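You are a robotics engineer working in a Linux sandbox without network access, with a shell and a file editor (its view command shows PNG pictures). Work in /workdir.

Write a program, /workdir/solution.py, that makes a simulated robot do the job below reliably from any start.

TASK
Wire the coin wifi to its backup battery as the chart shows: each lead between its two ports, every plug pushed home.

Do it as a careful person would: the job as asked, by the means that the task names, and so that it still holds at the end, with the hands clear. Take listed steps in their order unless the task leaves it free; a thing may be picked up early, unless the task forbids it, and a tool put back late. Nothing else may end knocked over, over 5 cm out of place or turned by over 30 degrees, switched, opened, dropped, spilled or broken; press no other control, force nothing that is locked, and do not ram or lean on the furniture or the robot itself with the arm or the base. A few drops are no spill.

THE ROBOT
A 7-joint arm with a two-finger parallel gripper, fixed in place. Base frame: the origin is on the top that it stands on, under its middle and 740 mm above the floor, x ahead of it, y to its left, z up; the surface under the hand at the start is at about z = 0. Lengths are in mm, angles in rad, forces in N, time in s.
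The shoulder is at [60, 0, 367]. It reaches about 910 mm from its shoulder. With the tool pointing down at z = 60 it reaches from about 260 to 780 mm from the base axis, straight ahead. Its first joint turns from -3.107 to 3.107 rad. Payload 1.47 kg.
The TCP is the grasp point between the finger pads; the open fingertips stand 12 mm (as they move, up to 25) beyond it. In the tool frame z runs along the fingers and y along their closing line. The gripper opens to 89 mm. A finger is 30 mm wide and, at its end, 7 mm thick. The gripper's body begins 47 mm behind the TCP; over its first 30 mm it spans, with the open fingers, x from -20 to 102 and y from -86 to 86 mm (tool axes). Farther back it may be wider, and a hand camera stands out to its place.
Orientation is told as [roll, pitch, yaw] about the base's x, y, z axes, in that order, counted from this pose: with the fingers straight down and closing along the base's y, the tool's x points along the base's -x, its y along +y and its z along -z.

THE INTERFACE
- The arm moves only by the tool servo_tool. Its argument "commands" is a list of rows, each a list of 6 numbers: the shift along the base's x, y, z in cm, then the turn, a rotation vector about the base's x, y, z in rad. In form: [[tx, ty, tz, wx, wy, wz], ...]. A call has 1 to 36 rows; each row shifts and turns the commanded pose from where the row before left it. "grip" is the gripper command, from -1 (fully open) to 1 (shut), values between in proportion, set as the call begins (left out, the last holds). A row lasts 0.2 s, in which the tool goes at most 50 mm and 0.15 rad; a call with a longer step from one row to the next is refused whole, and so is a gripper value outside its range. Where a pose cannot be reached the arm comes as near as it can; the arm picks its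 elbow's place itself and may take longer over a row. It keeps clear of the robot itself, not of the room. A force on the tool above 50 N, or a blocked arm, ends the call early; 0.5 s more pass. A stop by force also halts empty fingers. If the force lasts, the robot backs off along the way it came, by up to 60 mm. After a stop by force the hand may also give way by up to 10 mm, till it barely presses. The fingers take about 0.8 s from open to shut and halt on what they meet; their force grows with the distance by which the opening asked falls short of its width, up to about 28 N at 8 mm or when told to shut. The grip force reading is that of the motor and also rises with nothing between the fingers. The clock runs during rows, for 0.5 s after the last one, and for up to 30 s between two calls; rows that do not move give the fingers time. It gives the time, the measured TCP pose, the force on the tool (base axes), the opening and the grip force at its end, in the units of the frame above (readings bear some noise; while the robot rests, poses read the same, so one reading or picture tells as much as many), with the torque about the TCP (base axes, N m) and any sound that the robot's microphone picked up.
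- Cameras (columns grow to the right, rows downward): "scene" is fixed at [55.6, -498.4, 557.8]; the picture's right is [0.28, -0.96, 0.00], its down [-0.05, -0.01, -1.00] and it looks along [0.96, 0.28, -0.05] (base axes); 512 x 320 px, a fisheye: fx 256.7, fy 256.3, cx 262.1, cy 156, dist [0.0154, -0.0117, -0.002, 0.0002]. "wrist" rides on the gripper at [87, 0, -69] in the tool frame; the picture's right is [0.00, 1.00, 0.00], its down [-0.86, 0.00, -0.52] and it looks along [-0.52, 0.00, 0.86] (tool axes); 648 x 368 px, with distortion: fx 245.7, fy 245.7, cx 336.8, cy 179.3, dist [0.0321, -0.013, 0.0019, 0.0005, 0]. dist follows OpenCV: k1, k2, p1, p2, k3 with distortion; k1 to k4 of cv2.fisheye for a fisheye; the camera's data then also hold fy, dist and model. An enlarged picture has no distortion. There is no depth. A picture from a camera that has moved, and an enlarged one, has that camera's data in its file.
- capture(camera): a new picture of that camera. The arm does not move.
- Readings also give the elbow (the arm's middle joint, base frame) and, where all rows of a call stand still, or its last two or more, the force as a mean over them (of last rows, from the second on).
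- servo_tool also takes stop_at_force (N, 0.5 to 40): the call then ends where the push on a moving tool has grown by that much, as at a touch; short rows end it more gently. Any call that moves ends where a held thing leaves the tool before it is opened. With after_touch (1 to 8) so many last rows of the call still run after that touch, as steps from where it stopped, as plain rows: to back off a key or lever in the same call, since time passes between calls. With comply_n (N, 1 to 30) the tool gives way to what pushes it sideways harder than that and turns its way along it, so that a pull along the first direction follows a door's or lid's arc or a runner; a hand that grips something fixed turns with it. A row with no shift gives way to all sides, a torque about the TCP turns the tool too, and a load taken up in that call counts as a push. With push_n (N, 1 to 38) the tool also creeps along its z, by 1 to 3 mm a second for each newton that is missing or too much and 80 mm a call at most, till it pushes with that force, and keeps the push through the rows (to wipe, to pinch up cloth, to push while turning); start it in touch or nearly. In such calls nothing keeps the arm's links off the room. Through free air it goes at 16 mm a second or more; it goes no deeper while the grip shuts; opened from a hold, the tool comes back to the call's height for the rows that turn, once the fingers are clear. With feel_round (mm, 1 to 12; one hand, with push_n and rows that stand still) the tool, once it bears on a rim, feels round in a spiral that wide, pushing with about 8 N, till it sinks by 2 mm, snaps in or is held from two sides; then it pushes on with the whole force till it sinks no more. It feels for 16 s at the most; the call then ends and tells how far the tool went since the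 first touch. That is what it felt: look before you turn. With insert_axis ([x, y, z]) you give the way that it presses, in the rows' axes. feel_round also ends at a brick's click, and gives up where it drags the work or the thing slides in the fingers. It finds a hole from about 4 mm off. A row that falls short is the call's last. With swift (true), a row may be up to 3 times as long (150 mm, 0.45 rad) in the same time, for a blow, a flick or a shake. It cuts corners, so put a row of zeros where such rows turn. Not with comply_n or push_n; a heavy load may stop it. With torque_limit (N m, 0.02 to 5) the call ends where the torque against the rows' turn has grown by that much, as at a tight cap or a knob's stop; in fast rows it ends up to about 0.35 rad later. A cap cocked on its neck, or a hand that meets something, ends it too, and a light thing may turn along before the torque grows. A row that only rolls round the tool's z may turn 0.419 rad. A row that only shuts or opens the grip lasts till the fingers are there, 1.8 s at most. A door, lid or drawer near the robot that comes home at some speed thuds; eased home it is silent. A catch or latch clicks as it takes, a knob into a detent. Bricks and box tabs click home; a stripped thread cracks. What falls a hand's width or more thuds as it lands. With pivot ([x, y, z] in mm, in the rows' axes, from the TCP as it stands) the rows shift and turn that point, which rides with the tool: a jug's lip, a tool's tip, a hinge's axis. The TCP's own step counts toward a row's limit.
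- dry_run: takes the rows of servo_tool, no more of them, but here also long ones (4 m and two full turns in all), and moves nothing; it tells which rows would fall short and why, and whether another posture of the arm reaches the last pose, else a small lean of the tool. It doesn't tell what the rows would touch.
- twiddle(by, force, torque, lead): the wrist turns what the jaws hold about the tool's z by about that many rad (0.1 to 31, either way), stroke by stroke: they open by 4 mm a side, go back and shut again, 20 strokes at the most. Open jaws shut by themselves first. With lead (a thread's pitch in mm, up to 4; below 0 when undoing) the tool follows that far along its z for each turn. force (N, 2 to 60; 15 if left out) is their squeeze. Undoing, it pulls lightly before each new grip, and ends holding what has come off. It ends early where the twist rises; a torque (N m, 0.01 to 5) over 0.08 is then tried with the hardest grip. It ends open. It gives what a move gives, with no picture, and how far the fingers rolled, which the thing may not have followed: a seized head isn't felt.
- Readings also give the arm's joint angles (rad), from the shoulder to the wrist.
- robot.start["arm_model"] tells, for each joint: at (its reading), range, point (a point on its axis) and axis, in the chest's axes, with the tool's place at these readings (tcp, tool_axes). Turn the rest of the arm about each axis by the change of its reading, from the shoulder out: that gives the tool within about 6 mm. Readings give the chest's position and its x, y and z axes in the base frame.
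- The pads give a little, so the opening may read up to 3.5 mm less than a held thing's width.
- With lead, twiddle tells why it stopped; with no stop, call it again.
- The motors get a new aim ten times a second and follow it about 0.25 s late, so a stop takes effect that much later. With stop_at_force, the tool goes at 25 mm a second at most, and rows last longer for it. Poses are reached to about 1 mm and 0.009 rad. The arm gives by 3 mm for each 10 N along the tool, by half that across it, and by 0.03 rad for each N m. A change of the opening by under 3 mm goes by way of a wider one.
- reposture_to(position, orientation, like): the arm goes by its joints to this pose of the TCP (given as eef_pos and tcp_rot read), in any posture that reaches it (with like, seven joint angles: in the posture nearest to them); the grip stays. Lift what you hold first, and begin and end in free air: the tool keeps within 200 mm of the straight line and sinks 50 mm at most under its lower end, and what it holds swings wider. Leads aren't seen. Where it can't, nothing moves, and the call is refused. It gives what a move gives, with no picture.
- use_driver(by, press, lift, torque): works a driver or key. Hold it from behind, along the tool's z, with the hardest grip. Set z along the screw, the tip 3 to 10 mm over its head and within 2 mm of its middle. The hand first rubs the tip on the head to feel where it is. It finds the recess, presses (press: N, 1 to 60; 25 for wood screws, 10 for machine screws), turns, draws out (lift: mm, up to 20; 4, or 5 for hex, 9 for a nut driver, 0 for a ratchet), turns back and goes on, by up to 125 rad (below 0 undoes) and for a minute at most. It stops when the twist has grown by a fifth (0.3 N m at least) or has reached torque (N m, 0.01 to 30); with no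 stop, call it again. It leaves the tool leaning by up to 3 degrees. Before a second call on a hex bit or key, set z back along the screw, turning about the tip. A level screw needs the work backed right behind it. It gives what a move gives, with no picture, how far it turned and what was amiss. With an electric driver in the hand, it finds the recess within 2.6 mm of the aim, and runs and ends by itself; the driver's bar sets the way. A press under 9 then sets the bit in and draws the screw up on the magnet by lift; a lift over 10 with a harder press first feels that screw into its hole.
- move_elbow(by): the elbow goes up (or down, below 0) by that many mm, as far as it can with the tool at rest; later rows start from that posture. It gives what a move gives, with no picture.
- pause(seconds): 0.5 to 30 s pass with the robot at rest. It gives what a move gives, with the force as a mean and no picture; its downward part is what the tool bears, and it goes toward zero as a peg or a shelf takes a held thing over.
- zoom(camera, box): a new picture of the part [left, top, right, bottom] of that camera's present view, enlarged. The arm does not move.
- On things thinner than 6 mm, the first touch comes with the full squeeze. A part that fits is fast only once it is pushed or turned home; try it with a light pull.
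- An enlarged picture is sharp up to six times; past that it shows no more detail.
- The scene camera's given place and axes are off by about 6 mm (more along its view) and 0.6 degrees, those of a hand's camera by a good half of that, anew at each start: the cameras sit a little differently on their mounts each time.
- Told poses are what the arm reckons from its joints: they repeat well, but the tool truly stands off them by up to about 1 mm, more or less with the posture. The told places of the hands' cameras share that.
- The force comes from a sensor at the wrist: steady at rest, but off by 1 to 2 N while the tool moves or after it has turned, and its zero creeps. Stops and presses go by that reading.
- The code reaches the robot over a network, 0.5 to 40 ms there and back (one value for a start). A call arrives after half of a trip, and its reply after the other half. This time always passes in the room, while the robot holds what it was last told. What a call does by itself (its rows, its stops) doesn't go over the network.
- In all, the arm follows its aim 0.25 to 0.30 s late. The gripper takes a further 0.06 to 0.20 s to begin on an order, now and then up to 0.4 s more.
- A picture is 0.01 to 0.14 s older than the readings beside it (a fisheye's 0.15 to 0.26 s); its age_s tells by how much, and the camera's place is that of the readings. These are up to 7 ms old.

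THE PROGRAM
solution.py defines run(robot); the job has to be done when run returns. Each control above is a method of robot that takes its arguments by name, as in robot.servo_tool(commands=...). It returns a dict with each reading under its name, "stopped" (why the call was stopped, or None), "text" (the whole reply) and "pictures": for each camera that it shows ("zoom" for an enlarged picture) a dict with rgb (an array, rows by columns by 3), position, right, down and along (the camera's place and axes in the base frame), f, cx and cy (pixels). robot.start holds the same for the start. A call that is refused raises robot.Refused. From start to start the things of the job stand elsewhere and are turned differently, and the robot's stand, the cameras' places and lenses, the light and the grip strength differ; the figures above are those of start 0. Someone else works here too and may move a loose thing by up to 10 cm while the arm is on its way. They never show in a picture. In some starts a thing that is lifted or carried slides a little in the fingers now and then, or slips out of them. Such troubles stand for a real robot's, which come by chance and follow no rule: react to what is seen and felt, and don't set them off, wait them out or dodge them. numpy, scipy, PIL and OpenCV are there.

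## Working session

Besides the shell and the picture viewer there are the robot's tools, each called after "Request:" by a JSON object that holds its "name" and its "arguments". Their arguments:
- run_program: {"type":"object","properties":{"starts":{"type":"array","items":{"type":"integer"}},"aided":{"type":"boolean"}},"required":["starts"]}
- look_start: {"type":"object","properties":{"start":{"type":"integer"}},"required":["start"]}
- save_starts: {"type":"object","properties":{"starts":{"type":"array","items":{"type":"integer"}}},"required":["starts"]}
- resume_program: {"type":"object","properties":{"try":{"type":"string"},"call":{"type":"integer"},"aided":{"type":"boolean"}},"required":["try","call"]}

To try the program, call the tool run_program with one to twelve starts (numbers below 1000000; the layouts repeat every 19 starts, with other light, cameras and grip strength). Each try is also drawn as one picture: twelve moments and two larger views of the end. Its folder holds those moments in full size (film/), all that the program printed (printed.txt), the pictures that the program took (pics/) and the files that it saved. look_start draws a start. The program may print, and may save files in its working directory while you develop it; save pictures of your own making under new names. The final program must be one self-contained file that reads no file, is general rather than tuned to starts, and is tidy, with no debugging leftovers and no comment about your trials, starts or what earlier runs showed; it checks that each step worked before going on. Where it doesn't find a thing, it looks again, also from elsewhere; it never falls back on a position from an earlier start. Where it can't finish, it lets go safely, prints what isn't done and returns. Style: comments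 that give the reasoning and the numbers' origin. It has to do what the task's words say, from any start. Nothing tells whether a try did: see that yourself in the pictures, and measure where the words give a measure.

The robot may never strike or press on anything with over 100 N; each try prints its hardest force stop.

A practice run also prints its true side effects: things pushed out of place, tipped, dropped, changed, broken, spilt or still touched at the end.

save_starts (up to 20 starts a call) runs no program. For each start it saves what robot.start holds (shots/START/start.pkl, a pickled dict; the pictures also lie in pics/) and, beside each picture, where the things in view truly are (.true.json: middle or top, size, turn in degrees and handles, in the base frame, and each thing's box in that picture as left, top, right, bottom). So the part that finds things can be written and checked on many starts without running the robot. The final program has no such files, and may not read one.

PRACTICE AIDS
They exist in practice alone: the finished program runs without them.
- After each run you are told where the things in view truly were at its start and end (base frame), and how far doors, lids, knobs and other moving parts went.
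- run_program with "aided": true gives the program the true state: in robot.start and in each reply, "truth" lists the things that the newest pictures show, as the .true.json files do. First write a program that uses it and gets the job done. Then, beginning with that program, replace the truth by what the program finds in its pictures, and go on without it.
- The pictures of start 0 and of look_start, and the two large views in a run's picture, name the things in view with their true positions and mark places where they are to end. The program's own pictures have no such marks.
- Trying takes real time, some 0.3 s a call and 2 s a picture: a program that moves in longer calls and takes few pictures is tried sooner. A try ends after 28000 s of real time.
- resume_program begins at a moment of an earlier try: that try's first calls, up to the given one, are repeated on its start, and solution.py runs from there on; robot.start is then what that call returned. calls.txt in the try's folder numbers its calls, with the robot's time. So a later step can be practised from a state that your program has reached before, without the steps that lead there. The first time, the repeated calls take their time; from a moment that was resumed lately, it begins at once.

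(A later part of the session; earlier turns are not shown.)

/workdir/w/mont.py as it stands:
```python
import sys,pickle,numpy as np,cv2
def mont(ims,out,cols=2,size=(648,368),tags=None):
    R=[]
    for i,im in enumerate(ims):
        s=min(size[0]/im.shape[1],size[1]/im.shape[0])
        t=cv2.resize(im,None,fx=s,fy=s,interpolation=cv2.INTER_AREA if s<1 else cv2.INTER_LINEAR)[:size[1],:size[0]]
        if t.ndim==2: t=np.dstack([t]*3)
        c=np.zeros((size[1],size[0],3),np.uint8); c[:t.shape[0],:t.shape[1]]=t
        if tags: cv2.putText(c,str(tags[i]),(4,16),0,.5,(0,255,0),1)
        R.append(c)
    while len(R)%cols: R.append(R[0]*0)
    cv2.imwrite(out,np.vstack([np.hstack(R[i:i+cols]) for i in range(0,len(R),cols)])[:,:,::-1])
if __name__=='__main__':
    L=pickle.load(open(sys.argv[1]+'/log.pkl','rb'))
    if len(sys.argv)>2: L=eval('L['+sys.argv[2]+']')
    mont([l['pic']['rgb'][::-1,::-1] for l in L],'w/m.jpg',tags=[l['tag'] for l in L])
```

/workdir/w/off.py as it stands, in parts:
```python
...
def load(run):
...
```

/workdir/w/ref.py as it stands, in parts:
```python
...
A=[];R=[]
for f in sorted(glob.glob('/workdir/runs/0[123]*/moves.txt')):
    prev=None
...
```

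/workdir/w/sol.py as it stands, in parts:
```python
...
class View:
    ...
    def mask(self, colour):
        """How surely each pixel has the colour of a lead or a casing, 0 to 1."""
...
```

```bash
cd /workdir/w && cat src/g_plug.py src/h_map.py; sed -n 1,216p src/i_job.py
```

```text
# ------------------------------------------------------------ measuring plugs

EDGE_RADIUS = 2.0   # of the plug's body


def plug_solids(kind):
    """Corner points of the body (less its rounded edges) and of the boot."""
    core = kind.half - EDGE_RADIUS
    body = grid([EDGE_RADIUS - kind.length, -EDGE_RADIUS], [-core, core], [-core, core])
    ring = turn("x", np.linspace(0, 2 * np.pi, 12, endpoint=False)) @ UP
    boot = np.vstack([ring * kind.boot - [kind.length, 0, 0],
                      ring * BOOT_END - [kind.length + BOOT_LENGTH, 0, 0]])
    return body, boot


def hull_distance(pixels, corners):
    """Distance of pixels from the convex hull of the corners, below zero inside it."""
    corners = corners[cv2.convexHull(corners.astype(np.float32), returnPoints=False)[:, 0]]
    ex, ey = (np.roll(corners, -1, 0) - corners).T
    dx, dy = pixels[:, :1] - corners[:, 0], pixels[:, 1:] - corners[:, 1]
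    part = np.clip((dx * ex + dy * ey) / (ex * ex + ey * ey + 1e-9), 0, 1)
    distance = np.sqrt(((dx - part * ex) ** 2 + (dy - part * ey) ** 2).min(1))
    return np.where((ex * dy - ey * dx >= 0).all(1), -distance, distance)


class Patch:
    """The pixels of a view round the place where a plug is expected."""

    def __init__(self, view, colour, pose, margin):
        self.view, self.solids = view, plug_solids(PLUGS[colour])
        corners = pose.out(np.vstack(self.solids))
        self.mm = max(view.camera.into(corners)[:, 2].mean(), 30) / view.focal[0]
        outline = view.project(corners)
        stride = max(1, int(max(0.3, margin / 12) / self.mm))
        low = np.maximum(outline.min(0) - margin / self.mm, 0).astype(int)
        high = np.minimum(outline.max(0) + margin / self.mm, view.raw.shape[1::-1]).astype(int)
        self.pixels = grid(np.arange(low[0], high[0], stride), np.arange(low[1], high[1], stride))
        index = tuple(self.pixels.T[::-1].astype(int))
        self.own = view.mask(colour)[index]
        foreign = cv2.dilate(view.other_leads(colour), np.ones((5, 5)))[index] > 0.5
        self.usable = ~foreign & (view.unhidden[index] > 0)
        # The wire bends any way, so a cone behind the boot is left out of the comparison.
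        rim = self.solids[1][12:]
        cone = view.project(pose.out(np.vstack([rim, rim * [1, 3, 3] - [20, 0, 0]])))
        self.usable &= hull_distance(self.pixels, cone) > 0
        if unit(pose.into(view.camera.p))[0] > 0.5:   # from ahead, the bare pin covers part of the body
            kind = PLUGS[colour]
            pin = grid([0, kind.pin], *[[-kind.boot, kind.boot]] * 2)   # it is about as thick as the boot
            self.usable &= hull_distance(self.pixels, view.project(pose.out(pin))) > 0

    def distance(self, pose):
        """Each pixel's distance in mm from the outline that the plug has in this pose."""
        body, boot = (hull_distance(self.pixels, self.view.project(pose.out(solid))) * self.mm
                      for solid in self.solids)
        return np.minimum(body - EDGE_RADIUS, boot)

    def misfit(self, pose, blur):
        drawn = 0.5 - 0.5 * np.tanh(self.distance(pose) / max(blur, self.mm))
        return (drawn - self.own) * self.usable * np.sqrt(2000 / max(len(self.pixels), 1))

    def agreement(self, pose):
        """1 if the plug's colour fills its outline and ends there, less otherwise."""
        distance, slack = self.distance(pose), 0.6 + self.mm
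        inside = (distance < -slack) & self.usable
        halo = (distance > slack) & (distance < slack + 2) & self.usable
        if inside.sum() < 8 or halo.sum() < 8:
            return 0.0
        return self.own[inside].mean() - self.own[halo].mean()


def fit_plug(views, colour, guess, spread, blurs):
    """Move the plug's model till its outline matches the colour in all views.

    spread tells how far the guess may be off along and about the plug's axes; the fit
    runs once for each of the blurs (mm). Returns the pose and the worst agreement.
    """
    spread, x = np.array(spread, float), np.zeros(6)
    for blur in blurs:
        patches = [Patch(view, colour, guess @ Pose.from_vector(x * spread), 2.5 + 3 * blur) for view in views]

        def misfit(x):
            pose = guess @ Pose.from_vector(x * spread)
            return np.concatenate([patch.misfit(pose, blur) for patch in patches] + [x * (0.5 + blur)])

        x = least_squares(misfit, x, max_nfev=15, ftol=1e-4).x
    pose = guess @ Pose.from_vector(x * spread)
    return pose, min(patch.agreement(pose) for patch in patches)


def held_edge(view, colour, pose, top):
    """How far above its place in this pose the plug's outline ends, at its top front or
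    its bottom rear edge (measured along the plug's z); None if no edge shows.

    The pads mirror the plug's colour and glare bleaches its top, so fit_plug is of no use
    between the fingers. Here a faint tint is enough, but it has to span their gap.
    """
    kind, outward = PLUGS[colour], 1 if top else -1
    x = -EDGE_RADIUS if top else EDGE_RADIUS - kind.length
    ray = unit(pose.into(view.camera.p) - (x, 0, outward * kind.half))
    edge = outward * (kind.half - EDGE_RADIUS + EDGE_RADIUS / abs(ray[0]))   # where the ray grazes
    ys, zs = np.linspace(1 - kind.half, kind.half - 1, 48), outward * np.arange(-12, 12, 0.1)
    tint = view.tint(colour)
    # The glossy top mirrors what stands ahead: red turns brown and blue purple there.
    # Both mixes vanish for grey, and the second one for the orange coin box too.
    if top and colour == "red":
        tint = view.rgb @ np.float32([1, -1, 0]) / (view.rgb.max(-1) + 0.15)
    elif top and colour == "blue":
        tint = np.maximum(tint, view.rgb @ np.float32([0.45, -1, 0.55]) / (view.rgb.max(-1) + GRAIN))
    tint = view.sample(tint, pose.out(grid([x], ys, edge + zs))).reshape(len(ys), -1)
    # Below the plug, its wire covers the middle, and another wire may hide one corner.
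    profiles = [np.median(tint, axis=0)] if top else np.percentile(np.split(tint, 2), 22, axis=1)
    found = []
    for profile in profiles:
        # At the outline the tint falls by 0.25 or more within a millimetre, and stays low.
        fall = -10 * ndimage.gaussian_filter1d(np.clip(profile, 0, 0.4), 3, order=1)
        fall[:-10] *= ramp(profile[10:], 0.28, 0.13)
        best = fall[10:-10].argmax() + 10
        if fall[best] > 0.1:
            near = best + np.arange(-5, 4)
            found.append(zs[near[ndimage.gaussian_filter1d(profile, 2, order=1)[near].argmin()]])
    return min(found, key=abs, default=None)


def fit_held_plug(view, colour, guess, spread):
    """Correct a held plug's pose from its two edges; None if they do not show.

    Between the pads it can only slide (x, z) and pitch. The edges give two equations for
    these three, so the least change, in units of spread, is taken.
    """
    kind, spread, pose = PLUGS[colour], np.array(spread), guess
    corners = np.array([[0, 0, kind.half], [-kind.length, 0, -kind.half]])
    for _ in range(3):
        offsets = [held_edge(view, colour, pose, top) for top in (True, False)]
        if None in offsets:
            return None
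        rays = corners - pose.into(view.camera.p)
        slope = -rays[:, 2] / rays[:, 0]
        effect = np.column_stack([slope, np.ones(2), slope * corners[:, 2] - corners[:, 0] + MIDDLE[0]])
        dx, dz, pitch = spread * np.linalg.lstsq(effect * spread, offsets, rcond=None)[0]
        pose = pose @ Pose(MIDDLE + (dx, 0, dz), turn("y", pitch)) @ Pose(-MIDDLE)
    return pose


# ------------------------------------------------------------- finding leads

MAP_CELL = 2.0
TABLE_BACK = -200.0   # behind the robot stands another bench, with coloured clutter


@dataclass
class Lead:
    """What a look over the table showed of one lead."""
    wire: np.ndarray   # points on the table that have its colour
    plugs: list        # rough poses of its loose plugs, the surest first


def map_leads(views, row, disproved):
    """Find the leads on the table before and beside the row (the router's front frame).

    disproved lists the places where a close look found no plug; two such looks rule one out.
    """
    xs, ys = np.arange(-480, 110, MAP_CELL), np.arange(-640, 640, MAP_CELL)
    points = row.out(grid(xs, ys, [6])).reshape(len(xs), len(ys), 3)
    leads = {}
    for colour, kind in PLUGS.items():
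        share = share_of_colour(views, colour, points) * (points[..., 0] > TABLE_BACK)
        # Specks are dropped; a wire's piece between two crossings is still larger.
        pieces, _ = ndimage.label(share > 0.35, np.ones((3, 3)))
        wire = (pieces > 0) & (np.bincount(pieces.ravel())[pieces] >= 12)
        found = [identify_plug(views, colour, Pose(points[i, j] * [1, 1, 0] + kind.half * UP, row.R @ turn("z", heading)))
                 for i, j, heading in thick_places(share)]
        plugs = []
        for score, pose in sorted(found, key=lambda entry: -entry[0]):
            known, refuted = (sum(np.linalg.norm(pose.out(MIDDLE) - other.out(MIDDLE)) < 15 for other in others)
                              for others in (plugs, disproved))
            if score > 0.55 and not known and refuted < 2:
                plugs.append(pose)
        leads[colour] = Lead(points[wire], plugs)
    return leads


def identify_plug(views, colour, middle):
    """Fit a plug to a thick place and tell its ends apart; returns a score and its pose."""
    seeing = [view for view in views if view.sample(view.unhidden, middle.out(grid([-25, 25], [0], [0]))).all()]
    if not seeing:
        return 0.0, middle
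    for blur in (2.5, 1.2):
        # The boot and the wire have the plug's colour; the pin has not.
        ahead, behind = (share_of_colour(seeing, colour, middle.out(
            grid(side * np.arange(19, 36, 2), np.arange(-8, 9, 2), [0]))).mean() for side in (1, -1))
        guess = middle @ Pose(R=turn("z", np.pi * (ahead > behind))) @ Pose(-MIDDLE)
        pose, agreement = fit_plug(seeing, colour, guess, (8, 8, 2, 0.05, 0.05, 0.3), (blur,))
        middle = pose @ Pose(MIDDLE)
    return agreement - min(ahead, behind), pose


def thick_places(share):
    """Cells and headings (modulo half a turn) where a plug's body fits into a colour map."""
    steps = np.arange(-8, 9) * MAP_CELL
    around = grid(steps, steps, [0]).reshape(len(steps), len(steps), 3)
    headings, fills = np.radians(np.arange(0, 180, 10)), []
    for heading in headings:
        along, across, _ = np.moveaxis(np.abs(around @ turn("z", heading)), -1, 0)
        body = ramp(along, 15, 13) * ramp(across, 8, 6)
        fills.append(cv2.filter2D(share, -1, body / body.sum(), borderType=cv2.BORDER_CONSTANT))
    best, which, places = np.max(fills, axis=0), np.argmax(fills, axis=0), []
    while best.max() > 0.55 and len(places) < 5:   # a bare wire fills less than half
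        i, j = np.unravel_index(best.argmax(), best.shape)
        places.append((i, j, headings[which[i, j]]))
        cv2.circle(best, (int(j), int(i)), round(30 / MAP_CELL), 0, -1)
    return places


def trace_wire(wire, start):
    """The wire's course in steps of 5 mm, from its point nearest to start to its far end."""
    _, kept = np.unique(np.round(wire[:, :2] / 4), axis=0, return_index=True)
    points = wire[kept]
    spans = cdist(points, points)
    # Hops bridge what other things hide; their extra cost keeps the way on the wire.
    costs = np.where(spans < 100, spans + np.maximum(spans - 7, 0) ** 2 / 8, 0)
    first = np.linalg.norm(points[:, :2] - start[:2], axis=1).argmin()
    far, came_from = dijkstra(costs, indices=first, return_predecessors=True)
    way = [np.where(np.isfinite(far), far, 0).argmax()]
    while came_from[way[-1]] >= 0:
        way.append(came_from[way[-1]])
    near = cdist(points[way[::-1]], wire) < 8   # the mean of these is the wire's middle
    course = near @ wire / near.sum(1, keepdims=True)
    run = np.r_[0, np.linalg.norm(np.diff(course, axis=0), axis=1).cumsum()]
    return np.column_stack([np.interp(np.arange(0, run[-1] + 1, 5), run, column) for column in course.T])


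# ------------------------------------------------------------------ gripping

OPEN_GAP = 26.0       # 5 mm or more on each side of a plug, yet narrow among the wires
CARRY_HEIGHT = 80.0   # of a carried plug; seated plugs and their wires reach up to 58
SNAG_FORCE = 5.0      # dragging a lead takes under 1 N, and a latched plug stands 12 N
CRAMPED = 70.0        # nearer to a casing than this, the hand's knuckles do not fit beside it
FINGER_ROOM = 28.0    # between two plugs' middles, for an open finger to go between them
FRONT_FREE = 3.5      # the fingers end this far short of the plug's front and let it go home


def tip_corners(gap):
    outer = gap / 2 + FINGER_THICKNESS
    return TIP + grid([-FINGER_WIDTH / 2, FINGER_WIDTH / 2], [-outer, outer], [0])


@dataclass(frozen=True)
class Grip:
    """A way to set the fingers astride a lead."""
    lean: float          # of the fingers toward the pin
    roll: float = 0.0    # about the lead; it tilts the hand away from a device beside it
    flip: bool = False   # the camera on the pin's side

    def at(self, spot, depth, floor=1.0):
        """The tool pose at a spot (x along the lead). The fingertips go at most depth
        below the spot and stay floor above the table."""
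        rolled = spot.R @ turn("x", self.roll)
        axes = rolled @ hand_axes(np.pi * self.flip, self.lean)
        pose = Pose(spot.p - axes @ TIP, axes)
        to_depth = depth - FINGER_WIDTH / 2 * abs(np.sin(self.lean))
        to_floor = (pose.out(tip_corners(OPEN_GAP))[:, 2].min() - floor) / rolled[2, 2]
        return pose.shifted(-rolled[:, 2] * min(to_depth, to_floor))


def other_grips(rolls):
    """Grips that do for moving a lead over the table, the firmest first (rolls in degrees)."""
    return [Grip(np.radians(lean), np.radians(roll), flip)
            for roll in rolls for lean in (0, 20, -20, 40) for flip in (False, True)]


def above(grip, height):
    """The pose from which the fingers come down on a grip without moving across the lead."""
    closing = grip.R[:, 1]
    return grip.shifted(height * unit(UP - closing * closing[2]))


def way_down(grip):
    near = above(grip, 28)
    return [near.shifted(UP * max(TRAVEL_HEIGHT - near.p[2], 20)), near, grip]


def lying_flat(pose, height):
    return Pose(pose.p * [1, 1, 0] + height * UP, turn("z", pose.heading))


def steps_between(start, end):
    """Poses after start up to end, near enough to each other for Arm.plan."""
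    shift, spin = start.step_to(end)
    count = int(np.ceil(max(np.linalg.norm(shift) / 80, np.linalg.norm(spin) / 0.42, 2)))
    return [start.toward(end, k / count) for k in range(1, count + 1)]


# ---------------------------------------------------------- one end of a lead

class Connection:
    """Brings one plug of a lead into one port."""

    def __init__(self, job, colour, device, label):
        self.job, self.arm, self.eye = job, job.arm, job.eye
        self.colour, self.kind = colour, PLUGS[colour]
        self.device, self.label = device, label
        self.home = False
        self.snapped = False   # whether it was heard to go home
        self.turns = 0         # how often its loose plug has been tackled
        self.early_pulls = 0   # how often its plug was moved before its turn
        self.setbacks = 0      # failures since its wire was last pulled to a new lie
        self.missed = []       # places where the fingers failed to catch its wire
        self.held = None       # the held plug's pose in the tool frame
        self.grip, self.roll = Grip(LEAN), 0.0   # for plugging in; see choose_approach

    def __str__(self):
        return f"{self.colour} lead to {self.device} {self.label}"

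    @property
    def port(self):
        return port_pose(self.job.fronts, self.device, self.label)

    @property
    def partner(self):
        return next(c for c in self.job.connections if c.colour == self.colour and c is not self)

    def rolled(self, place):
        return place @ Pose(R=turn("x", self.roll))

    def stand_off(self, height):
        """A place before the port, just so far off that the camera sees the hole over the plug."""
        distance = np.interp(np.degrees(self.grip.lean), [14, 25], [30, 50])
        return self.port @ Pose((-distance, 0, height - PORT_HEIGHT))

    def holding_at(self, place):
        """The tool pose that has the held plug at this place, rolled as it is to go in."""
        return self.rolled(place) @ self.held.inverse()

    # -- looking

    def zoom_on(self, plug, margin):
        return self.eye.zoom(plug.out(grid([-40 - margin, 13 + margin], [-8 - margin, 8 + margin], [-8, 8])))

    def go_over_plug(self, rough):
        """Bring the camera over a plug, with nothing in between if possible. A lamp's glare
        can bleach its top, so after a setback it is seen from another side."""
        heading = rough.heading + np.radians((0, 70, -70)[self.setbacks % 3])
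        poses = [self.eye.pose_to_see(rough.p, heading + np.radians(angle), np.radians(dip), distance)
                 for dip, distance in ((68, 215), (55, 300)) for angle in (0, 40, -40, 90, -90, 180)]
        sights = [np.linspace(rough.out(MIDDLE), pose.out(self.eye.mount.p), 30)[2:] for pose in poses]
        unblocked = [pose for pose, sight in zip(poses, sights) if self.arm.room.clearance(sight, 10) > 0]
        return self.arm.go(unblocked) or self.arm.go(poses)

    def look_at_plug(self, rough):
        """Measure the loose plug below the camera; returns its pose and the view."""
        view = self.zoom_on(rough, 24)
        end_for_end = rough @ Pose(2 * MIDDLE, turn("z", np.pi))
        plug, agreement = max((fit_plug([view], self.colour, guess, (10, 10, 1, 0.05, 0.05, 0.3), (4, 1.5, 0.5))
                               for guess in (rough, end_for_end)), key=lambda fit: fit[1])
        print("top", agreement, rough.into(plug.p)) #dbg
        if agreement < 0.6:
            self.job.disproved.append(rough)
            raise Trouble("the plug is not where it was seen")
        return plug, view

    def look_at_port(self):
        """The pose of the plug that sticks in the port, or None if the port is seen to be empty."""
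        port = self.port
        for aside in (0, 30, -30):
            # The fingers hide what lies beyond the point looked at, so that point is behind the port.
            headings = port.heading + np.radians(sorted(range(-60, 61, 15), key=lambda angle: abs(angle - aside)))
            if not self.arm.go([self.eye.pose_to_see(port.p + 20 * level(heading), heading, np.radians(dip), 290)
                                for dip in (60, 45) for heading in headings]):
                continue
            view = self.zoom_on(port, 16)
            view.hide(port.out(grid([0, 40], [-9, 9], [-8, 8])))   # its mirror image in the glossy casing
            plug, agreement = fit_plug([view], self.colour, self.rolled(port),
                                       (8, 0.5, 0.2, 0.1, 0.05, 0.05), (4, 1.5, 0.4))
            print("in port", self, agreement, port.into(plug.p), port_likeness(view, port, self.device, self.label, 3).max()) #dbg
            if agreement > 0.6:
                return plug
            if port_likeness(view, port, self.device, self.label, 3).max() > 0.8:   # 0.7 with a plug in it
                return None
        raise Trouble("neither a plug nor the empty port shows")

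    def other_wire_within(self, view, points):
        return np.count_nonzero(view.sample(view.other_leads(self.colour), points) > 0.7) > 5

    def other_wires(self, leads):
        return np.vstack([lead.wire for colour, lead in leads.items() if colour != self.colour])

    def wire_course(self, plug, leads):
        return trace_wire(leads[self.colour].wire, plug.out((-self.kind.length - BOOT_LENGTH, 0, 0)))

    # -- planning

    def grip_pose(self, plug, grip, floor=1.0):
        spot = plug @ Pose((-FRONT_FREE - FINGER_WIDTH / 2 * np.cos(grip.lean), 0, 0))
        return grip.at(spot, self.kind.half - 1, floor)

    def choose_approach(self):
        """Settle how the hand stands at the port. Less lean lifts the camera over what is
        behind it, and a round pin lets the hand tilt toward the robot at a far port."""
        rated = []
        for more_lean, roll in np.radians(grid([0, -6, -11], [0] if self.label in FLAT_PORTS else range(-45, 46, 15))):
            self.grip, self.roll = Grip(LEAN + more_lean), roll
            _, cost = self.arm.plan([self.grip_pose(self.rolled(place), self.grip)
                                     for place in (self.stand_off(CARRY_HEIGHT), self.stand_off(PORT_HEIGHT), self.port)])
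            rated.append((cost + 30 * (abs(more_lean) + abs(roll)), self.grip, self.roll))
        _, self.grip, self.roll = min(rated, key=lambda entry: entry[0])
        print("approach", self, np.degrees([self.grip.lean, self.roll]), _) #dbg

    def ways_to_port(self, start):
        """Ways for a lifted plug to before the port, each a list of its poses. They run
        straight, or bow out from the row or in toward the robot."""
        end = self.stand_off(CARRY_HEIGHT)
        inward = level(azimuth(self.arm.kin.shoulder - start.p))
        # Turned through the heading toward its other end, the lead would get a curl. That
        # does no harm to the contact, but it is kept as a last resort.
        outward = azimuth(self.port.p - self.partner.port.p)
        spins = [wrap(end.heading - outward) - wrap(start.heading - outward)]
        if self.turns > 3 and abs(spins[0]) > 2.6:
            spins.append(spins[0] - np.sign(spins[0]) * 2 * np.pi)
        for spin in spins:
            count = int(np.ceil(max(np.linalg.norm(end.p - start.p) / 80, abs(spin) / 0.42, 2)))
            for bow in (0, -50 * end.ahead, -100 * end.ahead, 100 * inward):
                yield [Pose(start.p + part * (end.p - start.p) + bow * np.sin(np.pi * part),
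                            turn("z", start.heading + part * spin) @ turn("x", part ** 2 * self.roll))
                       for part in np.linspace(0, 1, count + 1)]

    def plan_to_port(self, plug):
        """Postures that lead down to a loose plug (three of them) and carry it to before
        the port; None if there are none."""
        pose = self.grip_pose(plug, self.grip)
        hand = plug.inverse() @ pose
        if self.arm.plan(way_down(pose))[0]:
            for way in self.ways_to_port(lying_flat(plug, CARRY_HEIGHT)):
                chain, _ = self.arm.plan(way_down(pose) + [place @ hand for place in way + [self.rolled(self.port)]])
                if chain:
                    return chain[:-1]
        return None

    def fenced_off(self, start, end, leads):
        """Does the loop of a finished lead lie across the straight way between two points?"""
        return self.job.loop_distance(np.linspace(start, end, 60), leads).min() < 6

    def beyond_port(self, points):
        return (points - self.port.p) @ (self.port.p - self.partner.port.p) > 0

    def behind_loop(self, plug, leads):
        return self.beyond_port(plug.p) and self.fenced_off(plug.p, self.port.p, leads)
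```

```bash
cd /workdir/w && sed -n 272,787p src/i_job.py
```

```text
    # -- handling

    def take(self, plug, top_view, chain, grip):
        """Close the fingers on a loose plug. The chain begins with the way down to it."""
        arm, half = self.arm, self.kind.half
        arm.travel(chain[0])
        arm.take_posture(chain[1])
        # The second view gives the height, and shows if the plug has been moved meanwhile.
        plug, agreement = fit_plug([top_view, self.zoom_on(plug, 14)], self.colour, plug,
                                   (4, 4, 3, 0.12, 0.12, 0.15), (1.5, 0.4))
        print("both", agreement, plug.p, np.degrees(Rotation.from_matrix(plug.R).as_euler("xyz"))) #dbg
        if agreement < 0.7:
            raise Trouble("two looks at the plug disagree")
        if plug.out(MIDDLE)[2] < half + 1.5 and plug.R[2, 2] > np.cos(0.1):
            plug = lying_flat(plug, half)
        else:   # it rests on a wire; the pads will take out its roll
            plug = Pose(plug.p, turn("z", plug.heading) @ turn("y", -np.arcsin(plug.ahead[2])))
        # Fingers that stay above a wire beside the plug do not pinch it.
        swept = self.grip_pose(plug, grip).out(TIP + grid(np.arange(-16, 17), np.arange(-21, 22), [0]))
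        crowded = self.setbacks % 2 or self.other_wire_within(top_view, swept[swept[:, 2] < 7])
        floor = 2 * WIRE_RADIUS + 0.7 if crowded and not grip.roll else 1.0
        self.close_on(plug @ Pose(R=turn("x", grip.roll)), self.grip_pose(plug, grip, floor), askew=grip.roll != 0)
        print("closed", crowded, arm.gap) #dbg

    def close_on(self, plug, pose, askew):
        """Come down to the pose and shut the fingers; if askew, they may hold the plug by its edges."""
        arm = self.arm
        arm.slide(above(pose, 18))
        arm.slide(pose, speed=25, stop_at_force=6)
        if np.linalg.norm(arm.pose.p - pose.p) > 4.5:
            raise Trouble("the fingers met something on their way down")
        arm.set_gap(0)
        self.held = arm.pose.inverse() @ plug
        self.held.p[1] = 0   # the pads centre it
        if not -1.0 < arm.gap - 2 * self.kind.half < (self.kind.half if askew else 1.0):
            self.held = None
            raise Trouble(f"the fingers closed to {arm.gap} mm, which is not the plug's width")

    def check_held(self):
        if self.arm.gap < 2 * self.kind.half - 3:
            self.held = None
            raise Trouble("the plug slipped out of the fingers")

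    def measure_held(self):
        """See how the plug sits in the fingers now; it may have slid on the way."""
        # If its mirror image in the casing blurs its outline, another height parts the two.
        for height in (CARRY_HEIGHT, CARRY_HEIGHT - 15, CARRY_HEIGHT + 25):
            self.arm.slide(self.holding_at(self.stand_off(height)))
            self.check_held()
            guess = self.arm.pose @ self.held
            view = self.eye.zoom(guess.out(grid([-40, 0], [-14, 14], [-18, 20])))
            plug = fit_held_plug(view, self.colour, guess, (2.0, 2.0, 0.1))
            if plug:
                break
        else:
            raise Trouble("the plug does not show between the fingers")
        print("held", guess.into(plug.p), np.degrees(Pose().step_to(guess.inverse() @ plug)[1][1])) #dbg
        self.held = view.tool.inverse() @ plug
        reach = self.held.into(tip_corners(0))[:, 0].max()
        if not -12 < reach < 0 or self.arm.room.hand_clearance(self.holding_at(self.port)) < -3:
            raise Trouble("the plug sits badly in the fingers")

    def follow(self, chain):
        """Carry the plug through these postures, feeling for a snagged lead."""
        arm = self.arm
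        for posture in chain:
            before = arm.joints
            arm.slide(arm.kin.pose(posture), stop_at_force=SNAG_FORCE)
            self.check_held()
            if arm.reading["stopped"]:
                arm.slide(arm.kin.pose(before))
                raise Trouble("the lead is snagged")
            # In a straight move the arm picks its own elbow. If that is far from the planned
            # one, the step, now known to be free, is made again by the joints.
            astray = np.abs(posture - arm.joints).max()
            if astray > 0.6:
                arm.glide(before)
            if astray > 0.12:
                arm.glide(posture)

    def release(self):
        arm, self.held = self.arm, None
        arm.set_gap(OPEN_GAP)
        back = arm.aim @ Pose((0, 0, -35))
        arm.slide(back if arm.room.hand_clearance(back) > 4 else above(arm.aim, 30))

    def put_down(self):
        """Lay the held plug on the table, clear of the fronts, and let go."""
        arm, row = self.arm, self.job.row
        plug = arm.aim @ self.held
        if plug.p[2] > 25:
            arm.slide(arm.aim.shifted(-row.ahead * max(row.into(plug.p)[0] + CRAMPED, 0)), stop_at_force=8)
            plug = arm.aim @ self.held
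            arm.slide(arm.aim.shifted(UP * (self.kind.half - plug.p[2])), stop_at_force=4)
        self.release()

    # -- plugging in

    def draw_out(self, distance):
        """Draw the held plug along its length, out from under a wire."""
        arm = self.arm
        goal = arm.aim.shifted(4 * UP + distance * level((arm.aim @ self.held).heading))
        if arm.room.hand_clearance(goal) > 8:
            arm.slide(goal, stop_at_force=SNAG_FORCE)

    def standing_out(self):
        return -self.port.into(self.arm.pose.out(self.held.p))[0]

    def press(self, force):
        """Push along the port's axis with this force, then ease off (a stop by force does that itself)."""
        arm, ahead = self.arm, self.port.ahead
        # The arm gives by up to a millimetre for each newton, so the aim lies well beyond.
        if arm.slide(arm.aim.shifted(ahead * (self.standing_out() + force)), speed=6, stop_at_force=force):
            arm.slide(arm.aim.shifted(ahead * ((arm.pose.p - arm.aim.p) @ ahead)))
        print("push", self.port.into(arm.pose.out(self.held.p)), arm.sounds, arm.force @ self.port.R) #dbg

    def push(self):
        """Push the plug home; True if it is latched afterwards."""
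        arm = self.arm
        self.press(13)
        if self.standing_out() > self.kind.pin - 2.5:
            return False   # the pin bears on the casing
        # The detent takes 7 N, and the friction of a pin that leans on the hole's side comes on top.
        for force in (18, 25):
            self.press(force)
            if "snap" in arm.sounds:
                return True
        # No snap, so it may have been latched already: then it withstands a pull.
        return self.standing_out() < 3 and not arm.slide(arm.aim.shifted(-9 * self.port.ahead), speed=5,
                                                         stop_at_force=SNAG_FORCE)

    def line_up(self):
        """Bring the pin's tip to just before the hole."""
        arm, port = self.arm, self.port
        self.measure_held()
        arm.slide(self.holding_at(self.stand_off(PORT_HEIGHT)))
        # Seen from this posture, the hole shares the errors of the arm and the camera with the plug.
        view = self.eye.zoom(port.out(grid([0], [0], [-22, 22])))
        score, shift = peak(port_likeness(view, port, self.device, self.label, 4, 8 if self.label in FLAT_PORTS else 6))
        print("port", score, shift) #dbg
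        goal = self.holding_at(port @ Pose(shift * (score > 0.7) - (self.kind.pin + 4, 0, 0)))
        arm.slide(goal, speed=60)
        for _ in range(2):   # the arm stops up to a millimetre off its aim
            miss = goal.out(self.held.p) - arm.pose.out(self.held.p)
            print("miss", miss @ port.R) #dbg
            if np.linalg.norm(np.cross(miss, port.ahead)) > 0.25:
                arm.slide(arm.aim.shifted(miss))

    def insert(self):
        arm, port = self.arm, self.port
        for _ in range(3):
            self.line_up()
            arm.sounds = ""
            if self.push():
                return self.finish()
            arm.servo([STILL] * 3, push_n=8, feel_round=4, insert_axis=port.ahead.tolist())
            print("felt", port.into(arm.pose.out(self.held.p)), arm.sounds) #dbg
            arm.aim = arm.pose   # feeling round leaves the hand askew
            arm.slide(self.holding_at(Pose(arm.pose.out(self.held.p), port.R)))
            if self.push():
                return self.finish()
            arm.slide(arm.aim.shifted(-20 * port.ahead), speed=20, stop_at_force=8)
        raise Trouble("the plug does not go in")

    def finish(self):
        self.home, self.snapped = True, "snap" in self.arm.sounds
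        self.release()

    def push_again(self, plug):
        """Take hold of a plug that sticks in the port, and push it home. One that is less
        than half in droops, so it is gripped lower and laid down for a fresh start."""
        droops = self.port.into(plug.p)[0] < -self.kind.pin / 2
        pose = self.grip_pose(plug.shifted(-13 * droops * UP), self.grip)
        chain, _ = self.arm.plan(way_down(pose))
        if not chain:
            raise Trouble("the hand cannot get at the plug in the port")
        self.arm.travel(chain[0])
        self.close_on(plug, pose, askew=True)
        self.arm.sounds = ""
        if droops:
            self.put_down()
        elif self.push():
            self.finish()
        else:
            raise Trouble("the plug does not latch")

    # -- freeing a plug

    def move_by_plug(self, plug, top_view, leads):
        """Lay the plug down at a better place, with whatever grip gets at it."""
        arm = self.arm
        places = [place for spin in np.radians([0, 35, -35, 70, -70])
                  for place in islice(self.better_places(plug, leads, spin), 1)]
        places.sort(key=lambda place: self.place_cost(plug, place, leads))
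        for grip in other_grips((0, 10, -10, 17, -17)):
            pose = self.grip_pose(plug, grip)
            held = pose.inverse() @ plug @ Pose(R=turn("x", grip.roll))
            for place in places if arm.reaches(pose) else ():
                way = steps_between(above(pose, 20), place.shifted(20 * UP) @ held.inverse())
                chain, _ = arm.plan(way_down(pose) + way)
                if chain:
                    print("move by plug", grip, self.job.row.into(plug.p), self.job.row.into(place.p)) #dbg
                    self.take(plug, top_view, chain, grip)
                    arm.slide(above(arm.aim, 20), speed=60)
                    self.follow(chain[3:])
                    arm.slide(place @ self.held.inverse(), stop_at_force=4)
                    self.release()
                    return True
        return False

    def wire_holds(self, plug, leads):
        """The spots on the plug's wire, each with a grip, where the open fingers fit in."""
        course = self.wire_course(plug, leads)
        spots = [Pose(course[k] * [1, 1, 0] + WIRE_RADIUS * UP, turn("z", azimuth(course[k - 2] - course[k + 2])))
                 for k in range(4, min(len(course) - 20, 70), 3)]
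        shunned = np.vstack([self.other_wires(leads), *self.missed])
        room_needed = np.linalg.norm(tip_corners(OPEN_GAP)[0] - TIP) + 1
        return [(spot, grip) for spot in spots if cdist([spot.p], shunned).min(initial=np.inf) > room_needed
                for grip in other_grips((0,)) if self.arm.reaches(grip.at(spot, WIRE_RADIUS, 0))]

    def move_by_wire(self, plug, leads, over_loops=False):
        """Pull the plug to a better place by its wire; over_loops lets the fingers cross finished leads."""
        holds = self.wire_holds(plug, leads)
        if not holds:
            return False
        for place in islice(self.better_places(plug, leads, lever=np.linalg.norm(holds[0][0].p - plug.p)),
                            8 if over_loops else 3):
            shift = (place.p - plug.p) * [1, 1, 0]
            # Sideways, the plug follows only a grip close to it. Backward, a grip farther
            # off keeps the slack from buckling next to the plug and turning it.
            best = max(-shift @ plug.ahead, 0) ** 2 / np.linalg.norm(shift)
            for spot, grip in sorted(holds, key=lambda hold: abs(np.linalg.norm(hold[0].p - plug.p) - best)):
                lever, stretched = np.linalg.norm([spot.p - plug.p, spot.p + shift - plug.p], axis=1)
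                stays_slack = lever > 130 and stretched < lever + 25
                if stays_slack or (not over_loops and self.fenced_off(spot.p, spot.p + shift, leads)):
                    continue
                pose = grip.at(spot, WIRE_RADIUS, 0)
                chain, _ = self.arm.plan(way_down(pose) + steps_between(pose, pose.shifted(shift)))
                if chain:
                    print("move by wire", round(np.linalg.norm(spot.p - plug.p)), grip, self.job.row.into(plug.p), self.job.row.into(place.p), "OVER" * over_loops) #dbg
                    self.pull_wire(spot, grip, chain, shift)
                    return True
        return False

    def pull_wire(self, spot, grip, chain, shift):
        arm, self.setbacks = self.arm, 0
        arm.travel(chain[0])
        # Seen along its length, the wire's place across does not depend on its height.
        around = grid(np.arange(-14, 15), np.arange(-18, 19), [0])
        view = self.eye.zoom(spot.out(1.5 * around))
        on_wire = around[view.sample(view.mask(self.colour), spot.out(around)) > 0.5]
        if len(on_wire) < 40:
            raise Trouble("the wire is not where it was seen")
        slope, aside = np.polyfit(on_wire[:, 0], on_wire[:, 1], 1)
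        self.touch_down(grip.at(spot @ Pose((0, aside, 0), turn("z", np.clip(slope, -0.2, 0.2))), WIRE_RADIUS, 0))
        arm.set_gap(0)
        print("wire", aside, slope, arm.gap) #dbg
        if arm.gap < 1:   # on a wire it reads 2 to 3.7 mm
            self.missed.append(spot.p)
            raise Trouble("the fingers missed the wire")
        arm.slide(above(arm.aim, 8), speed=60)   # over the other wires
        arm.slide(arm.aim.shifted(shift), stop_at_force=SNAG_FORCE)
        print("towed", arm.gap) #dbg
        self.release()

    def touch_down(self, pose):
        """Lower the fingertips till they feel the table, and lift them just off it."""
        self.arm.slide(above(pose, 14))
        self.arm.slide(above(pose, -2), speed=12, stop_at_force=3)
        self.arm.slide(above(self.arm.aim, 0.5))

    def rake(self, plug, leads):
        """With shut fingers, draw a lead away from the fronts where no grip fits beside them."""
        arm, row = self.arm, self.job.row
        shift = -CRAMPED * row.ahead
        points = row.into([plug.out(MIDDLE), *self.wire_course(plug, leads)[:60:2]])
        for ahead, aside, _ in points[points[:, 0] > -CRAMPED]:
            for lean in np.radians([25, 35, 14]):
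                half_tip = FINGER_WIDTH / 2 * np.cos(lean)
                behind = ahead + self.kind.half + 2.5 + half_tip
                spot = row @ Pose((behind, aside, 0))
                if behind + half_tip > -3 or self.fenced_off(spot.p, spot.p + shift, leads):
                    continue
                pose = Grip(lean).at(spot, 0, 0)
                chain, _ = arm.plan(way_down(pose) + steps_between(pose, pose.shifted(shift)))
                if chain:
                    print("move by rake", ahead, aside, lean) #dbg
                    self.setbacks = 0
                    arm.travel(chain[0])
                    arm.set_gap(0)
                    self.touch_down(pose)
                    arm.slide(arm.aim.shifted(shift), stop_at_force=SNAG_FORCE)
                    self.release()
                    return True
        return False

    def drag(self, plug, leads):
        """Move the plug without taking hold of it, by the tidiest means that is possible."""
        return (self.move_by_wire(plug, leads) or self.rake(plug, leads)
                or self.move_by_wire(plug, leads, over_loops=True))

    # -- the whole step

    def crossed(self, plug, view, rear, front):
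        """Does another wire lie across the plug between these places on its axis?"""
        return self.other_wire_within(view, plug.out(grid(np.arange(rear, front, 0.5), [-0.5, 0.5], [3])))

    def advance(self, rough, leads):
        """Plug in the loose plug seen at this pose, or else make that possible; False if
        nothing can be done for it. The means take turns, so that none which does not help
        is tried over and over, and as a last resort the plug is taken as it lies."""
        self.turns += 1
        rough = lying_flat(rough, self.kind.half)
        if not self.go_over_plug(rough):
            return self.drag(rough, leads)
        plug, view = self.look_at_plug(rough)
        chain = self.plan_to_port(plug)
        shoulder = -self.kind.length
        on_boot, on_body, on_pin = (self.crossed(plug, view, *stretch) for stretch in (
            (shoulder - BOOT_LENGTH - 4, shoulder), (shoulder + 4, 0), (0, self.kind.pin)))
        print("hemmed", self.behind_loop(plug, leads), "covered", on_boot or on_body, "chain", bool(chain), self.job.row.into(plug.p), np.degrees(wrap(plug.heading - self.job.row.heading))) #dbg
        print("cover", on_boot, on_body, on_pin) #dbg
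        blocked = on_body
        for end, other in self.job.other_plugs(self.colour, leads):
            distance = np.linalg.norm(other.out(MIDDLE) - plug.out(MIDDLE))
            blocked = blocked or distance < FINGER_ROOM
            in_the_way = distance < (70 if on_boot or on_body else FINGER_ROOM)
            if in_the_way and self.turns % 2 == 0 and end.drag(other, leads):
                return True
        if blocked and self.turns % 11:
            return self.drag(plug, leads)
        by_wire = self.turns % 4 if self.would_hook(plug, leads) else (on_boot or not chain) and self.turns % 2
        if (by_wire or self.setbacks >= 2) and self.move_by_wire(plug, leads):
            return True
        if not chain:
            return self.move_by_plug(plug, view, leads) or self.drag(plug, leads)
        self.take(plug, view, chain, self.grip)
        if on_boot or on_pin:
            self.draw_out(-15 if on_pin else 40)
        if on_boot and self.turns % 6:   # the other wire may have come along, so look again first
            self.release()
        else:
            self.follow(chain[3:])
            self.insert()
        return True


# ------------------------------------------------------------- the whole job

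class Job:
    def __init__(self, robot):
        self.arm = Arm(robot)
        self.eye = Eye(self.arm)
        self.fronts = {}
        self.disproved = []   # poses of supposed plugs that a close look did not bear out
        self.connections = [Connection(self, colour, *end) for colour, ends in CHART.items() for end in ends]

    @property
    def row(self):
        return self.fronts["router"]

    @property
    def finished(self):
        """The colours of the leads that have both plugs home."""
        return {c.colour for c in self.connections if c.home and c.partner.home}

    def loop_distance(self, points, leads):
        """For each point, how far it is from the nearest loop of a finished lead."""
        loops = np.vstack([np.empty((0, 3))] + [leads[colour].wire for colour in self.finished])
        return cdist(points[:, :2], loops[:, :2]).min(axis=1, initial=np.inf)

    def survey(self):
        self.fronts = find_row(self.arm, self.eye)
        self.arm.set_gap(OPEN_GAP)
        find_ports(self.arm, self.eye, self.fronts)
        for connection in self.connections:
            self.arm.room.set_devices(self.fronts, [c.port for c in self.connections if c is not connection])
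            connection.choose_approach()

    def look_over_table(self, colour):
        """Map the leads, from more places while a loose plug of this colour is missing."""
        loose = sum(c.colour == colour and not c.home for c in self.connections)
        views, leads = [], None
        # The fingers hide what is beyond the point looked at: ahead, aside, degrees turned.
        for stations in (((20, 170, 0), (20, -220, 0)), ((-60, 330, 55), (-60, -380, -55)), ((-170, 0, 0),)):
            for ahead, aside, turned in stations:
                if self.arm.go([self.eye.pose_to_see(self.row.out((ahead, aside, 0)), self.row.heading + np.radians(turned + angle),
                                                     np.radians(dip), 430)
                                for angle in (0, 25, -25, 50, -50) for dip in (64, 54)]):
                    views.append(self.eye.look())
                    self.hide_fixtures(views[-1])
            if views:
                leads = map_leads(views, self.row, self.disproved)
                if len(leads[colour].plugs) >= loose:
                    break
        if leads is None:
            raise Trouble("there is no place to see the table from")
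        return leads

    def hide_fixtures(self, view):
        """Keep the navy mast, the print on the casings and the seated plugs out of the map."""
        xs, ys, _ = np.transpose(MAST)
        for height in range(100, 450, 50):   # piece by piece, as it may pass behind the camera
            piece = grid(xs, ys, [height, height + 50])
            if view.camera.into(piece)[:, 2].min() > 0:
                view.hide(piece)
        for name, kind in DEVICES.items():
            view.hide(self.fronts[name].out(grid([0, kind.depth], [-kind.width / 2, kind.width / 2], [15, kind.height])))
        for connection in self.connections:
            if connection.home:
                view.hide(connection.port.out(grid([-32, 0], [-10, 10], [-10, 10])))

    def other_plugs(self, colour, leads):
        """The loose plugs of the other leads, each with the connection that it presumably belongs to."""
        for other, kind in PLUGS.items():
            ends = [c for c in self.connections if c.colour == other != colour and not c.home]
            for plug in leads[other].plugs[:len(ends)]:
                yield min(ends, key=lambda c: np.linalg.norm(c.port.p - plug.p)), lying_flat(plug, kind.half)

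    def clear_fronts(self, colour, leads):
        """A finished lead can keep the hand from a plug that lies close to the fronts, and from its
        wire too. So before the lead of this colour goes in, such a plug is pulled into the open;
        True if one was."""
        for end, plug in self.other_plugs(colour, leads):
            ahead, aside, _ = self.row.into(plug.out(MIDDLE))
            if end.early_pulls < 2 and ahead > -CRAMPED and abs(aside) < 320:
                end.early_pulls += 1
                print("move by clearing", end, self.row.into(plug.p)) #dbg
                if end.drag(plug, leads):
                    return True
        return False

    def work_on(self, connection):
        leads = self.look_over_table(connection.colour)
        if self.clear_fronts(connection.colour, leads):
            return
        lead, partner = leads[connection.colour], connection.partner
        side = unit(connection.port.p - partner.port.p)
        plugs = lead.plugs[:1 if partner.home else 2]
        print("==", connection, len(lead.plugs)) #dbg
        known_end = partner.port.p
        if len(plugs) == 1 and not partner.home and (plugs[0].p - lead.wire.mean(0)) @ side < 0:
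            known_end = plugs.pop().p   # the only plug in sight is the other end's
        if plugs:
            if not connection.advance(max(plugs, key=lambda plug: plug.p @ side), leads):
                raise Trouble("the hand can get neither at the plug nor at its wire")
            return
        plug = connection.look_at_port()
        if plug and connection.setbacks < 2:
            connection.push_again(plug)
            return
        # The plug hangs too loosely in the port to be gripped, or it is hidden, presumably
        # just beyond the end of what shows of its wire. Either way, a pull brings it out.
        if len(lead.wire) < 100:
            raise Trouble("the lead is not in sight")
        if plug is None:
            course = trace_wire(lead.wire, known_end)
            onward = unit(course[-1] - course[-min(6, len(course))])
            plug = Pose(course[-1] + 40 * onward, turn("z", azimuth(onward)))
        if not connection.drag(plug, leads):
            raise Trouble("the plug is not on the table, and its wire is out of reach")

    def inspect(self, connection):
        """Look if the plug is seated, and push it again if it stands out or was never heard to snap."""
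        for doubtful in (not connection.snapped, False, False):
            plug = connection.look_at_port()
            if plug is None:
                connection.home = False
            # The look is good to about a millimetre; an unlatched plug stands out by 2 mm or more.
            if plug is None or (connection.port.into(plug.p)[0] > -1.4 and not doubtful):
                return
            connection.home = False
            self.update_room()
            connection.push_again(plug)
            self.update_room()

    def update_room(self):
        self.arm.room.set_devices(self.fronts, [c.port for c in self.connections if c.home])

    def attempt(self, step, connection):
        """Run a step; if it goes wrong, leave the hand empty and free."""
        self.update_room()
        try:
            step(connection)
        except (Trouble, self.arm.robot.Refused) as trouble:
            print(f"{connection}: {trouble}")
            if connection.held:
                connection.put_down()
            elif abs(self.arm.gap - OPEN_GAP) > 3:
                connection.release()
            connection.setbacks += 1

    def wire_up(self):
        """Work through the connections and inspect them all, in rounds till nothing is left to do."""
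        for _ in range(4):
            for connection in self.connections:
                for _ in range(8):   # one that is stuck may come free while the others are done
                    if not connection.home:
                        self.attempt(self.work_on, connection)
            for connection in sorted(self.connections, key=lambda c: self.row.into(c.port.p)[1]):
                if connection.home:
                    self.attempt(self.inspect, connection)
            if all(c.home for c in self.connections):
                return


def run(robot):
    job = Job(robot)
    try:
        job.survey()
        job.wire_up()
    except (Trouble, robot.Refused) as trouble:
        print(f"Stopped: {trouble}")
    job.arm.rise(200)
    left = [str(c) for c in job.connections if not c.home]
    print("Not done: " + "; ".join(left) if left else "All six plugs are home.")
```

```bash
cd /workdir/w && cat off.py ed.py dbg.py mv.py; ls ../; ls ../runs 2>/dev/null | tail -30
```

```text
import sys,pickle,time,glob,json; sys.path.insert(0,'/workdir/w')
from sol import *
from mont import mont
np.set_printoptions(suppress=True,precision=2,linewidth=170)
class Fake:
    def __init__(s,start): s.start=start
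def setup(s):
    arm=Arm(Fake(pickle.load(open(f'/workdir/shots/{s%19}/start.pkl','rb')))); return arm,Eye(arm)
def draw_pts(im,v,P,col=(0,255,0),r=1):
    for p in v.project(P).reshape(-1,2): cv2.circle(im,tuple(int(x) for x in (p*16).round()),r*16,col,-1,cv2.LINE_AA,4)
def draw_dev(v,fronts):
    im=(v.raw*(0.6+0.4*v.unhidden[...,None])).astype(np.uint8)
    for n,k in DEVICES.items():
        C=grid([0,k.depth],[-k.width/2,k.width/2],[0,k.height]); P=v.project(fronts[n].out(C)).round().astype(int)
        for i in range(8):
            for b in (1,2,4):
                if not i&b: cv2.line(im,tuple(map(int,P[i])),tuple(map(int,P[i|b])),(0,255,0),1)
    return im
def load(run):
    if not str(run).startswith('/'): run=glob.glob(f'/workdir/runs/{int(run):03d}_*')[0]
    s=int(run.split('start')[-1].split('_')[0]); arm,eye=setup(s); V=[]
    with open(run+'/views.pkl','rb') as f:
        while True:
            try: e=pickle.load(f)
            except EOFError: break
            v=View(eye,e['pic'],Pose(*e['tool']),e['gap']); v.tag=e['tag']; v.e=e; V.append(v)
    e=V[-1].e; eye.first=V[0]; eye.mount=V[0].tool.inverse()@V[0].told
    eye.mount_error=Pose(*e['err']); eye.gains=e['gains']
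    fronts={n:Pose(p,R)@Pose([-h[0],0,-h[2]]) for n,(p,R,h) in zip(DEVICES,e['boxes'][arm.room.fixed:])}
    if fronts: arm.room.set_devices(fronts)
    return arm,eye,V,fronts
def cal(s):
    arm,eye,V,fronts=load(f'/workdir/runs/007_start{s}'); V=[v for v in V if 'run<<' in v.tag]
    for search in (40,8):
        S=[x for v in V for d in DEVICES for x in sight_ports(v,fronts,d,search)]; m=adjust(eye,fronts,S)
    arm.room.set_devices(fronts)
    return arm,eye,V,fronts
def rect(v,P): return np.dstack([v.sample(v.raw[...,c].astype(np.float32),P) for c in range(3)]).astype(np.uint8)
def draw_plug(v,colour,pose,im=None,col=(0,255,0)):
    im=v.raw.copy() if im is None else im
    k=PLUGS[colour]; body,boot=plug_solids(k); body=np.vstack([body+EDGE_RADIUS*unit(d) for d in grid([-1,0,1],[-1,0,1],[-1,0,1]) if d.any()])
    for s in (body,boot):
        cv2.polylines(im,[cv2.convexHull((v.project(pose.out(s))*16).astype(np.int32))],True,col,1,cv2.LINE_AA,4)
    return im
def sub(f,a,b,n=1):
    p='/workdir/w/src/'+f if not f.startswith('/') else f
    import glob; p=glob.glob(p+'*')[0]
    s=open(p).read(); assert s.count(a)>=1,(f,a); assert n!=1 or s.count(a)==1,('many',f,a); open(p,'w').write(s.replace(a,b))
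def between(f,a,b,new):
    import glob; p=glob.glob('/workdir/w/src/'+f+'*')[0]
    s=open(p).read(); i=s.index(a); j=s.index(b,i+1) if b else len(s); open(p,'w').write(s[:i]+new+s[j:])

# ---- development hooks (not part of the final program)
import pickle as _pk, sys as _sys, time as _time
_LOG=[]
_vi=View.__init__
def _init(s,eye,picture,tool,gap):
    _vi(s,eye,picture,tool,gap)
    f=_sys._getframe(2); tag=f.f_code.co_name+'<'+f.f_back.f_code.co_name
    s.index=len(_LOG); _LOG.append(0)
    e=dict(tag=f'{s.index} {tag}',pic=picture,tool=(tool.p,tool.R),gap=gap,truth=eye.arm.reading.get('truth'),t=eye.arm.reading['t'],
        err=(eye.mount_error.p,eye.mount_error.R),gains=eye.gains,boxes=[(b.p,b.R,h) for b,h in eye.arm.room.boxes],q=eye.arm.joints)
    with open('views.pkl','ab') as o: _pk.dump(e,o)
    with open('moves.txt','a') as o: print('VIEW',e['tag'],file=o)
View.__init__=_init
def _brief(r):
    return ' '.join(f'{k[:6]}={v}'.replace(', ',',')[:90] for k,v in r.items() if v is not None and k not in('pictures','text','truth','chest axes','chest position','arm_model','elbow') and not k.startswith(('joints','stopped i')))
def _wrap(name):
    f=getattr(Arm,name)
    def g(s,*a,**k):
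        try: return f(s,*a,**k)
        finally:
            fr=_sys._getframe(1)
            with open('moves.txt','a') as o: print(name,fr.f_code.co_name+'<'+fr.f_back.f_code.co_name,(k if 'insert_axis' not in k else 'feel') if name=='servo' else a[0],_brief(s.reading),file=o)
    setattr(Arm,name,g)
_wrap('servo'); _wrap('take_posture')
np.set_printoptions(suppress=True,precision=2,linewidth=170)
import builtins as _b
def print(*a,file=None):
    if not file and str(a[0]).startswith(("All six","Not done","Stopped")): _b.print(*a)
    a=[round(float(x),2) if isinstance(x,(float,np.floating)) else x for x in a]
    if file: return _b.print(*a,file=file)
    for n in ('moves.txt','say.txt'):
        with open(n,'a') as o: _b.print(*a,file=o)
_fp=fit_plug
def fit_plug(views,colour,guess,*a,**k):
    r=_fp(views,colour,guess,*a,**k)
    with open('fits.pkl','ab') as o: _pk.dump(dict(by=_sys._getframe(1).f_code.co_name,views=[v.index for v in views],colour=colour,guess=(guess.p,guess.R),pose=(r[0].p,r[0].R),agreement=r[1]),o)
    return r
"""mv.py cols run:i,j run:k ..."""
from off import *
ims=[];tags=[]
for a in sys.argv[2:]:
    r,l=a.split(':'); V=load(sorted(glob.glob('/workdir/runs/'+r.replace('/','_start') if '/' in r else '/workdir/runs/*start'+r+'*'))[-1])[2]
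    for i in l.split(','): ims.append(V[int(i)].raw[::-1,::-1]); tags.append(r+' '+V[int(i)].tag)
cols=int(sys.argv[1]); w=min(648,1400//cols); mont(ims,'/workdir/w/m.jpg',cols,(w,w*368//648),tags)
pics
runs
shots
solution.py
start0
w
034_start4035
034_start4036
034_start5023
034_start5024
034_start5025
035_start4025
035_start7601
035_start7605
035_start7606
035_start7607
035_start7608
035_start7609
035_start7610
035_start7611
035_start7614
035_start7616
035_start7618
036_start7600
036_start7602
036_start7603
036_start7604
036_start7607
036_start7612
036_start7613
036_start7615
036_start7620
036_start7626
036_start7635
036_start7645
037_start7607
```

```bash
cd /workdir/w && grep -H -B12 "^hook" ../runs/03[56]*/moves.txt | grep -E "VIEW.*would_hook|:hook" | sed -E 's#../runs/##; s#/moves.txt##' | paste - - | cut -c1-150
```

```text
035_start7606-VIEW 30 would_hook<advance	035_start7606:hook 3 7 False
035_start7607-VIEW 36 would_hook<advance	035_start7607:hook 4 8 False
035_start7607-VIEW 41 would_hook<advance	035_start7607:hook 3 7 True
035_start7608-VIEW 34 would_hook<advance	035_start7608:hook 10 16 True
035_start7609-VIEW 30 would_hook<advance	035_start7609:hook 0 5 False
035_start7610-VIEW 33 would_hook<advance	035_start7610:hook 4 8 True
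035_start7614-VIEW 34 would_hook<advance	035_start7614:hook 12 26 True
036_start7600-VIEW 27 would_hook<advance	036_start7600:hook 0 5 False
036_start7604-VIEW 31 would_hook<advance	036_start7604:hook 0 5 False
036_start7607-VIEW 30 would_hook<advance	036_start7607:hook 5 9 True
036_start7607-VIEW 35 would_hook<advance	036_start7607:hook 1 5 True
036_start7607-VIEW 40 would_hook<advance	036_start7607:hook 1 5 False
036_start7613-VIEW 31 would_hook<advance	036_start7613:hook 4 8 True
036_start7615-VIEW 30 would_hook<advance	036_start7615:hook 0 5 False
036_start7626-VIEW 30 would_hook<advance	036_start7626:hook 3 7 False
036_start7626-VIEW 39 would_hook<advance	036_start7626:hook 1 5 False
036_start7645-VIEW 41 would_hook<advance	036_start7645:hook 5 9 False
```

```bash
cd /workdir/w && cat > t_hook.py <<'E'
from off import *
cases=[('035_start7607',41),('035_start7608',34),('035_start7610',33),('035_start7614',34),('036_start7607',30),('036_start7607',35),('036_start7613',31),('036_start7645',41)]
ims=[];tags=[]
for r,i in cases:
    arm,eye,V,fr=load('/workdir/runs/'+r); v=V[i]
    txt=open(f'/workdir/runs/{r}/moves.txt').read().split(f'VIEW {i} ')[0]
    who=[l for l in txt.splitlines() if l.startswith('==')][-1].split()[1]
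    cols=['yellow','blue'] if who=='yellow' else ['blue']
    m=np.any([v.mask(c)>0.5 for c in cols],axis=0)
    mm=215/v.focal[0]
    grown=ndimage.distance_transform_edt(~m)*mm<0.6
    lab,n=ndimage.label(grown)
    pal=np.random.default_rng(1).integers(60,255,(n+1,3)); pal[0]=0
    ims+= [v.raw[::-1,::-1],pal[lab].astype(np.uint8)[::-1,::-1]]; tags+=[f'{r} {i} {who} mm={mm:.2f}','']
mont(ims,'/workdir/w/m.jpg',4,(350,199),tags)
E
python3 t_hook.py
```

```text
(no output)
```

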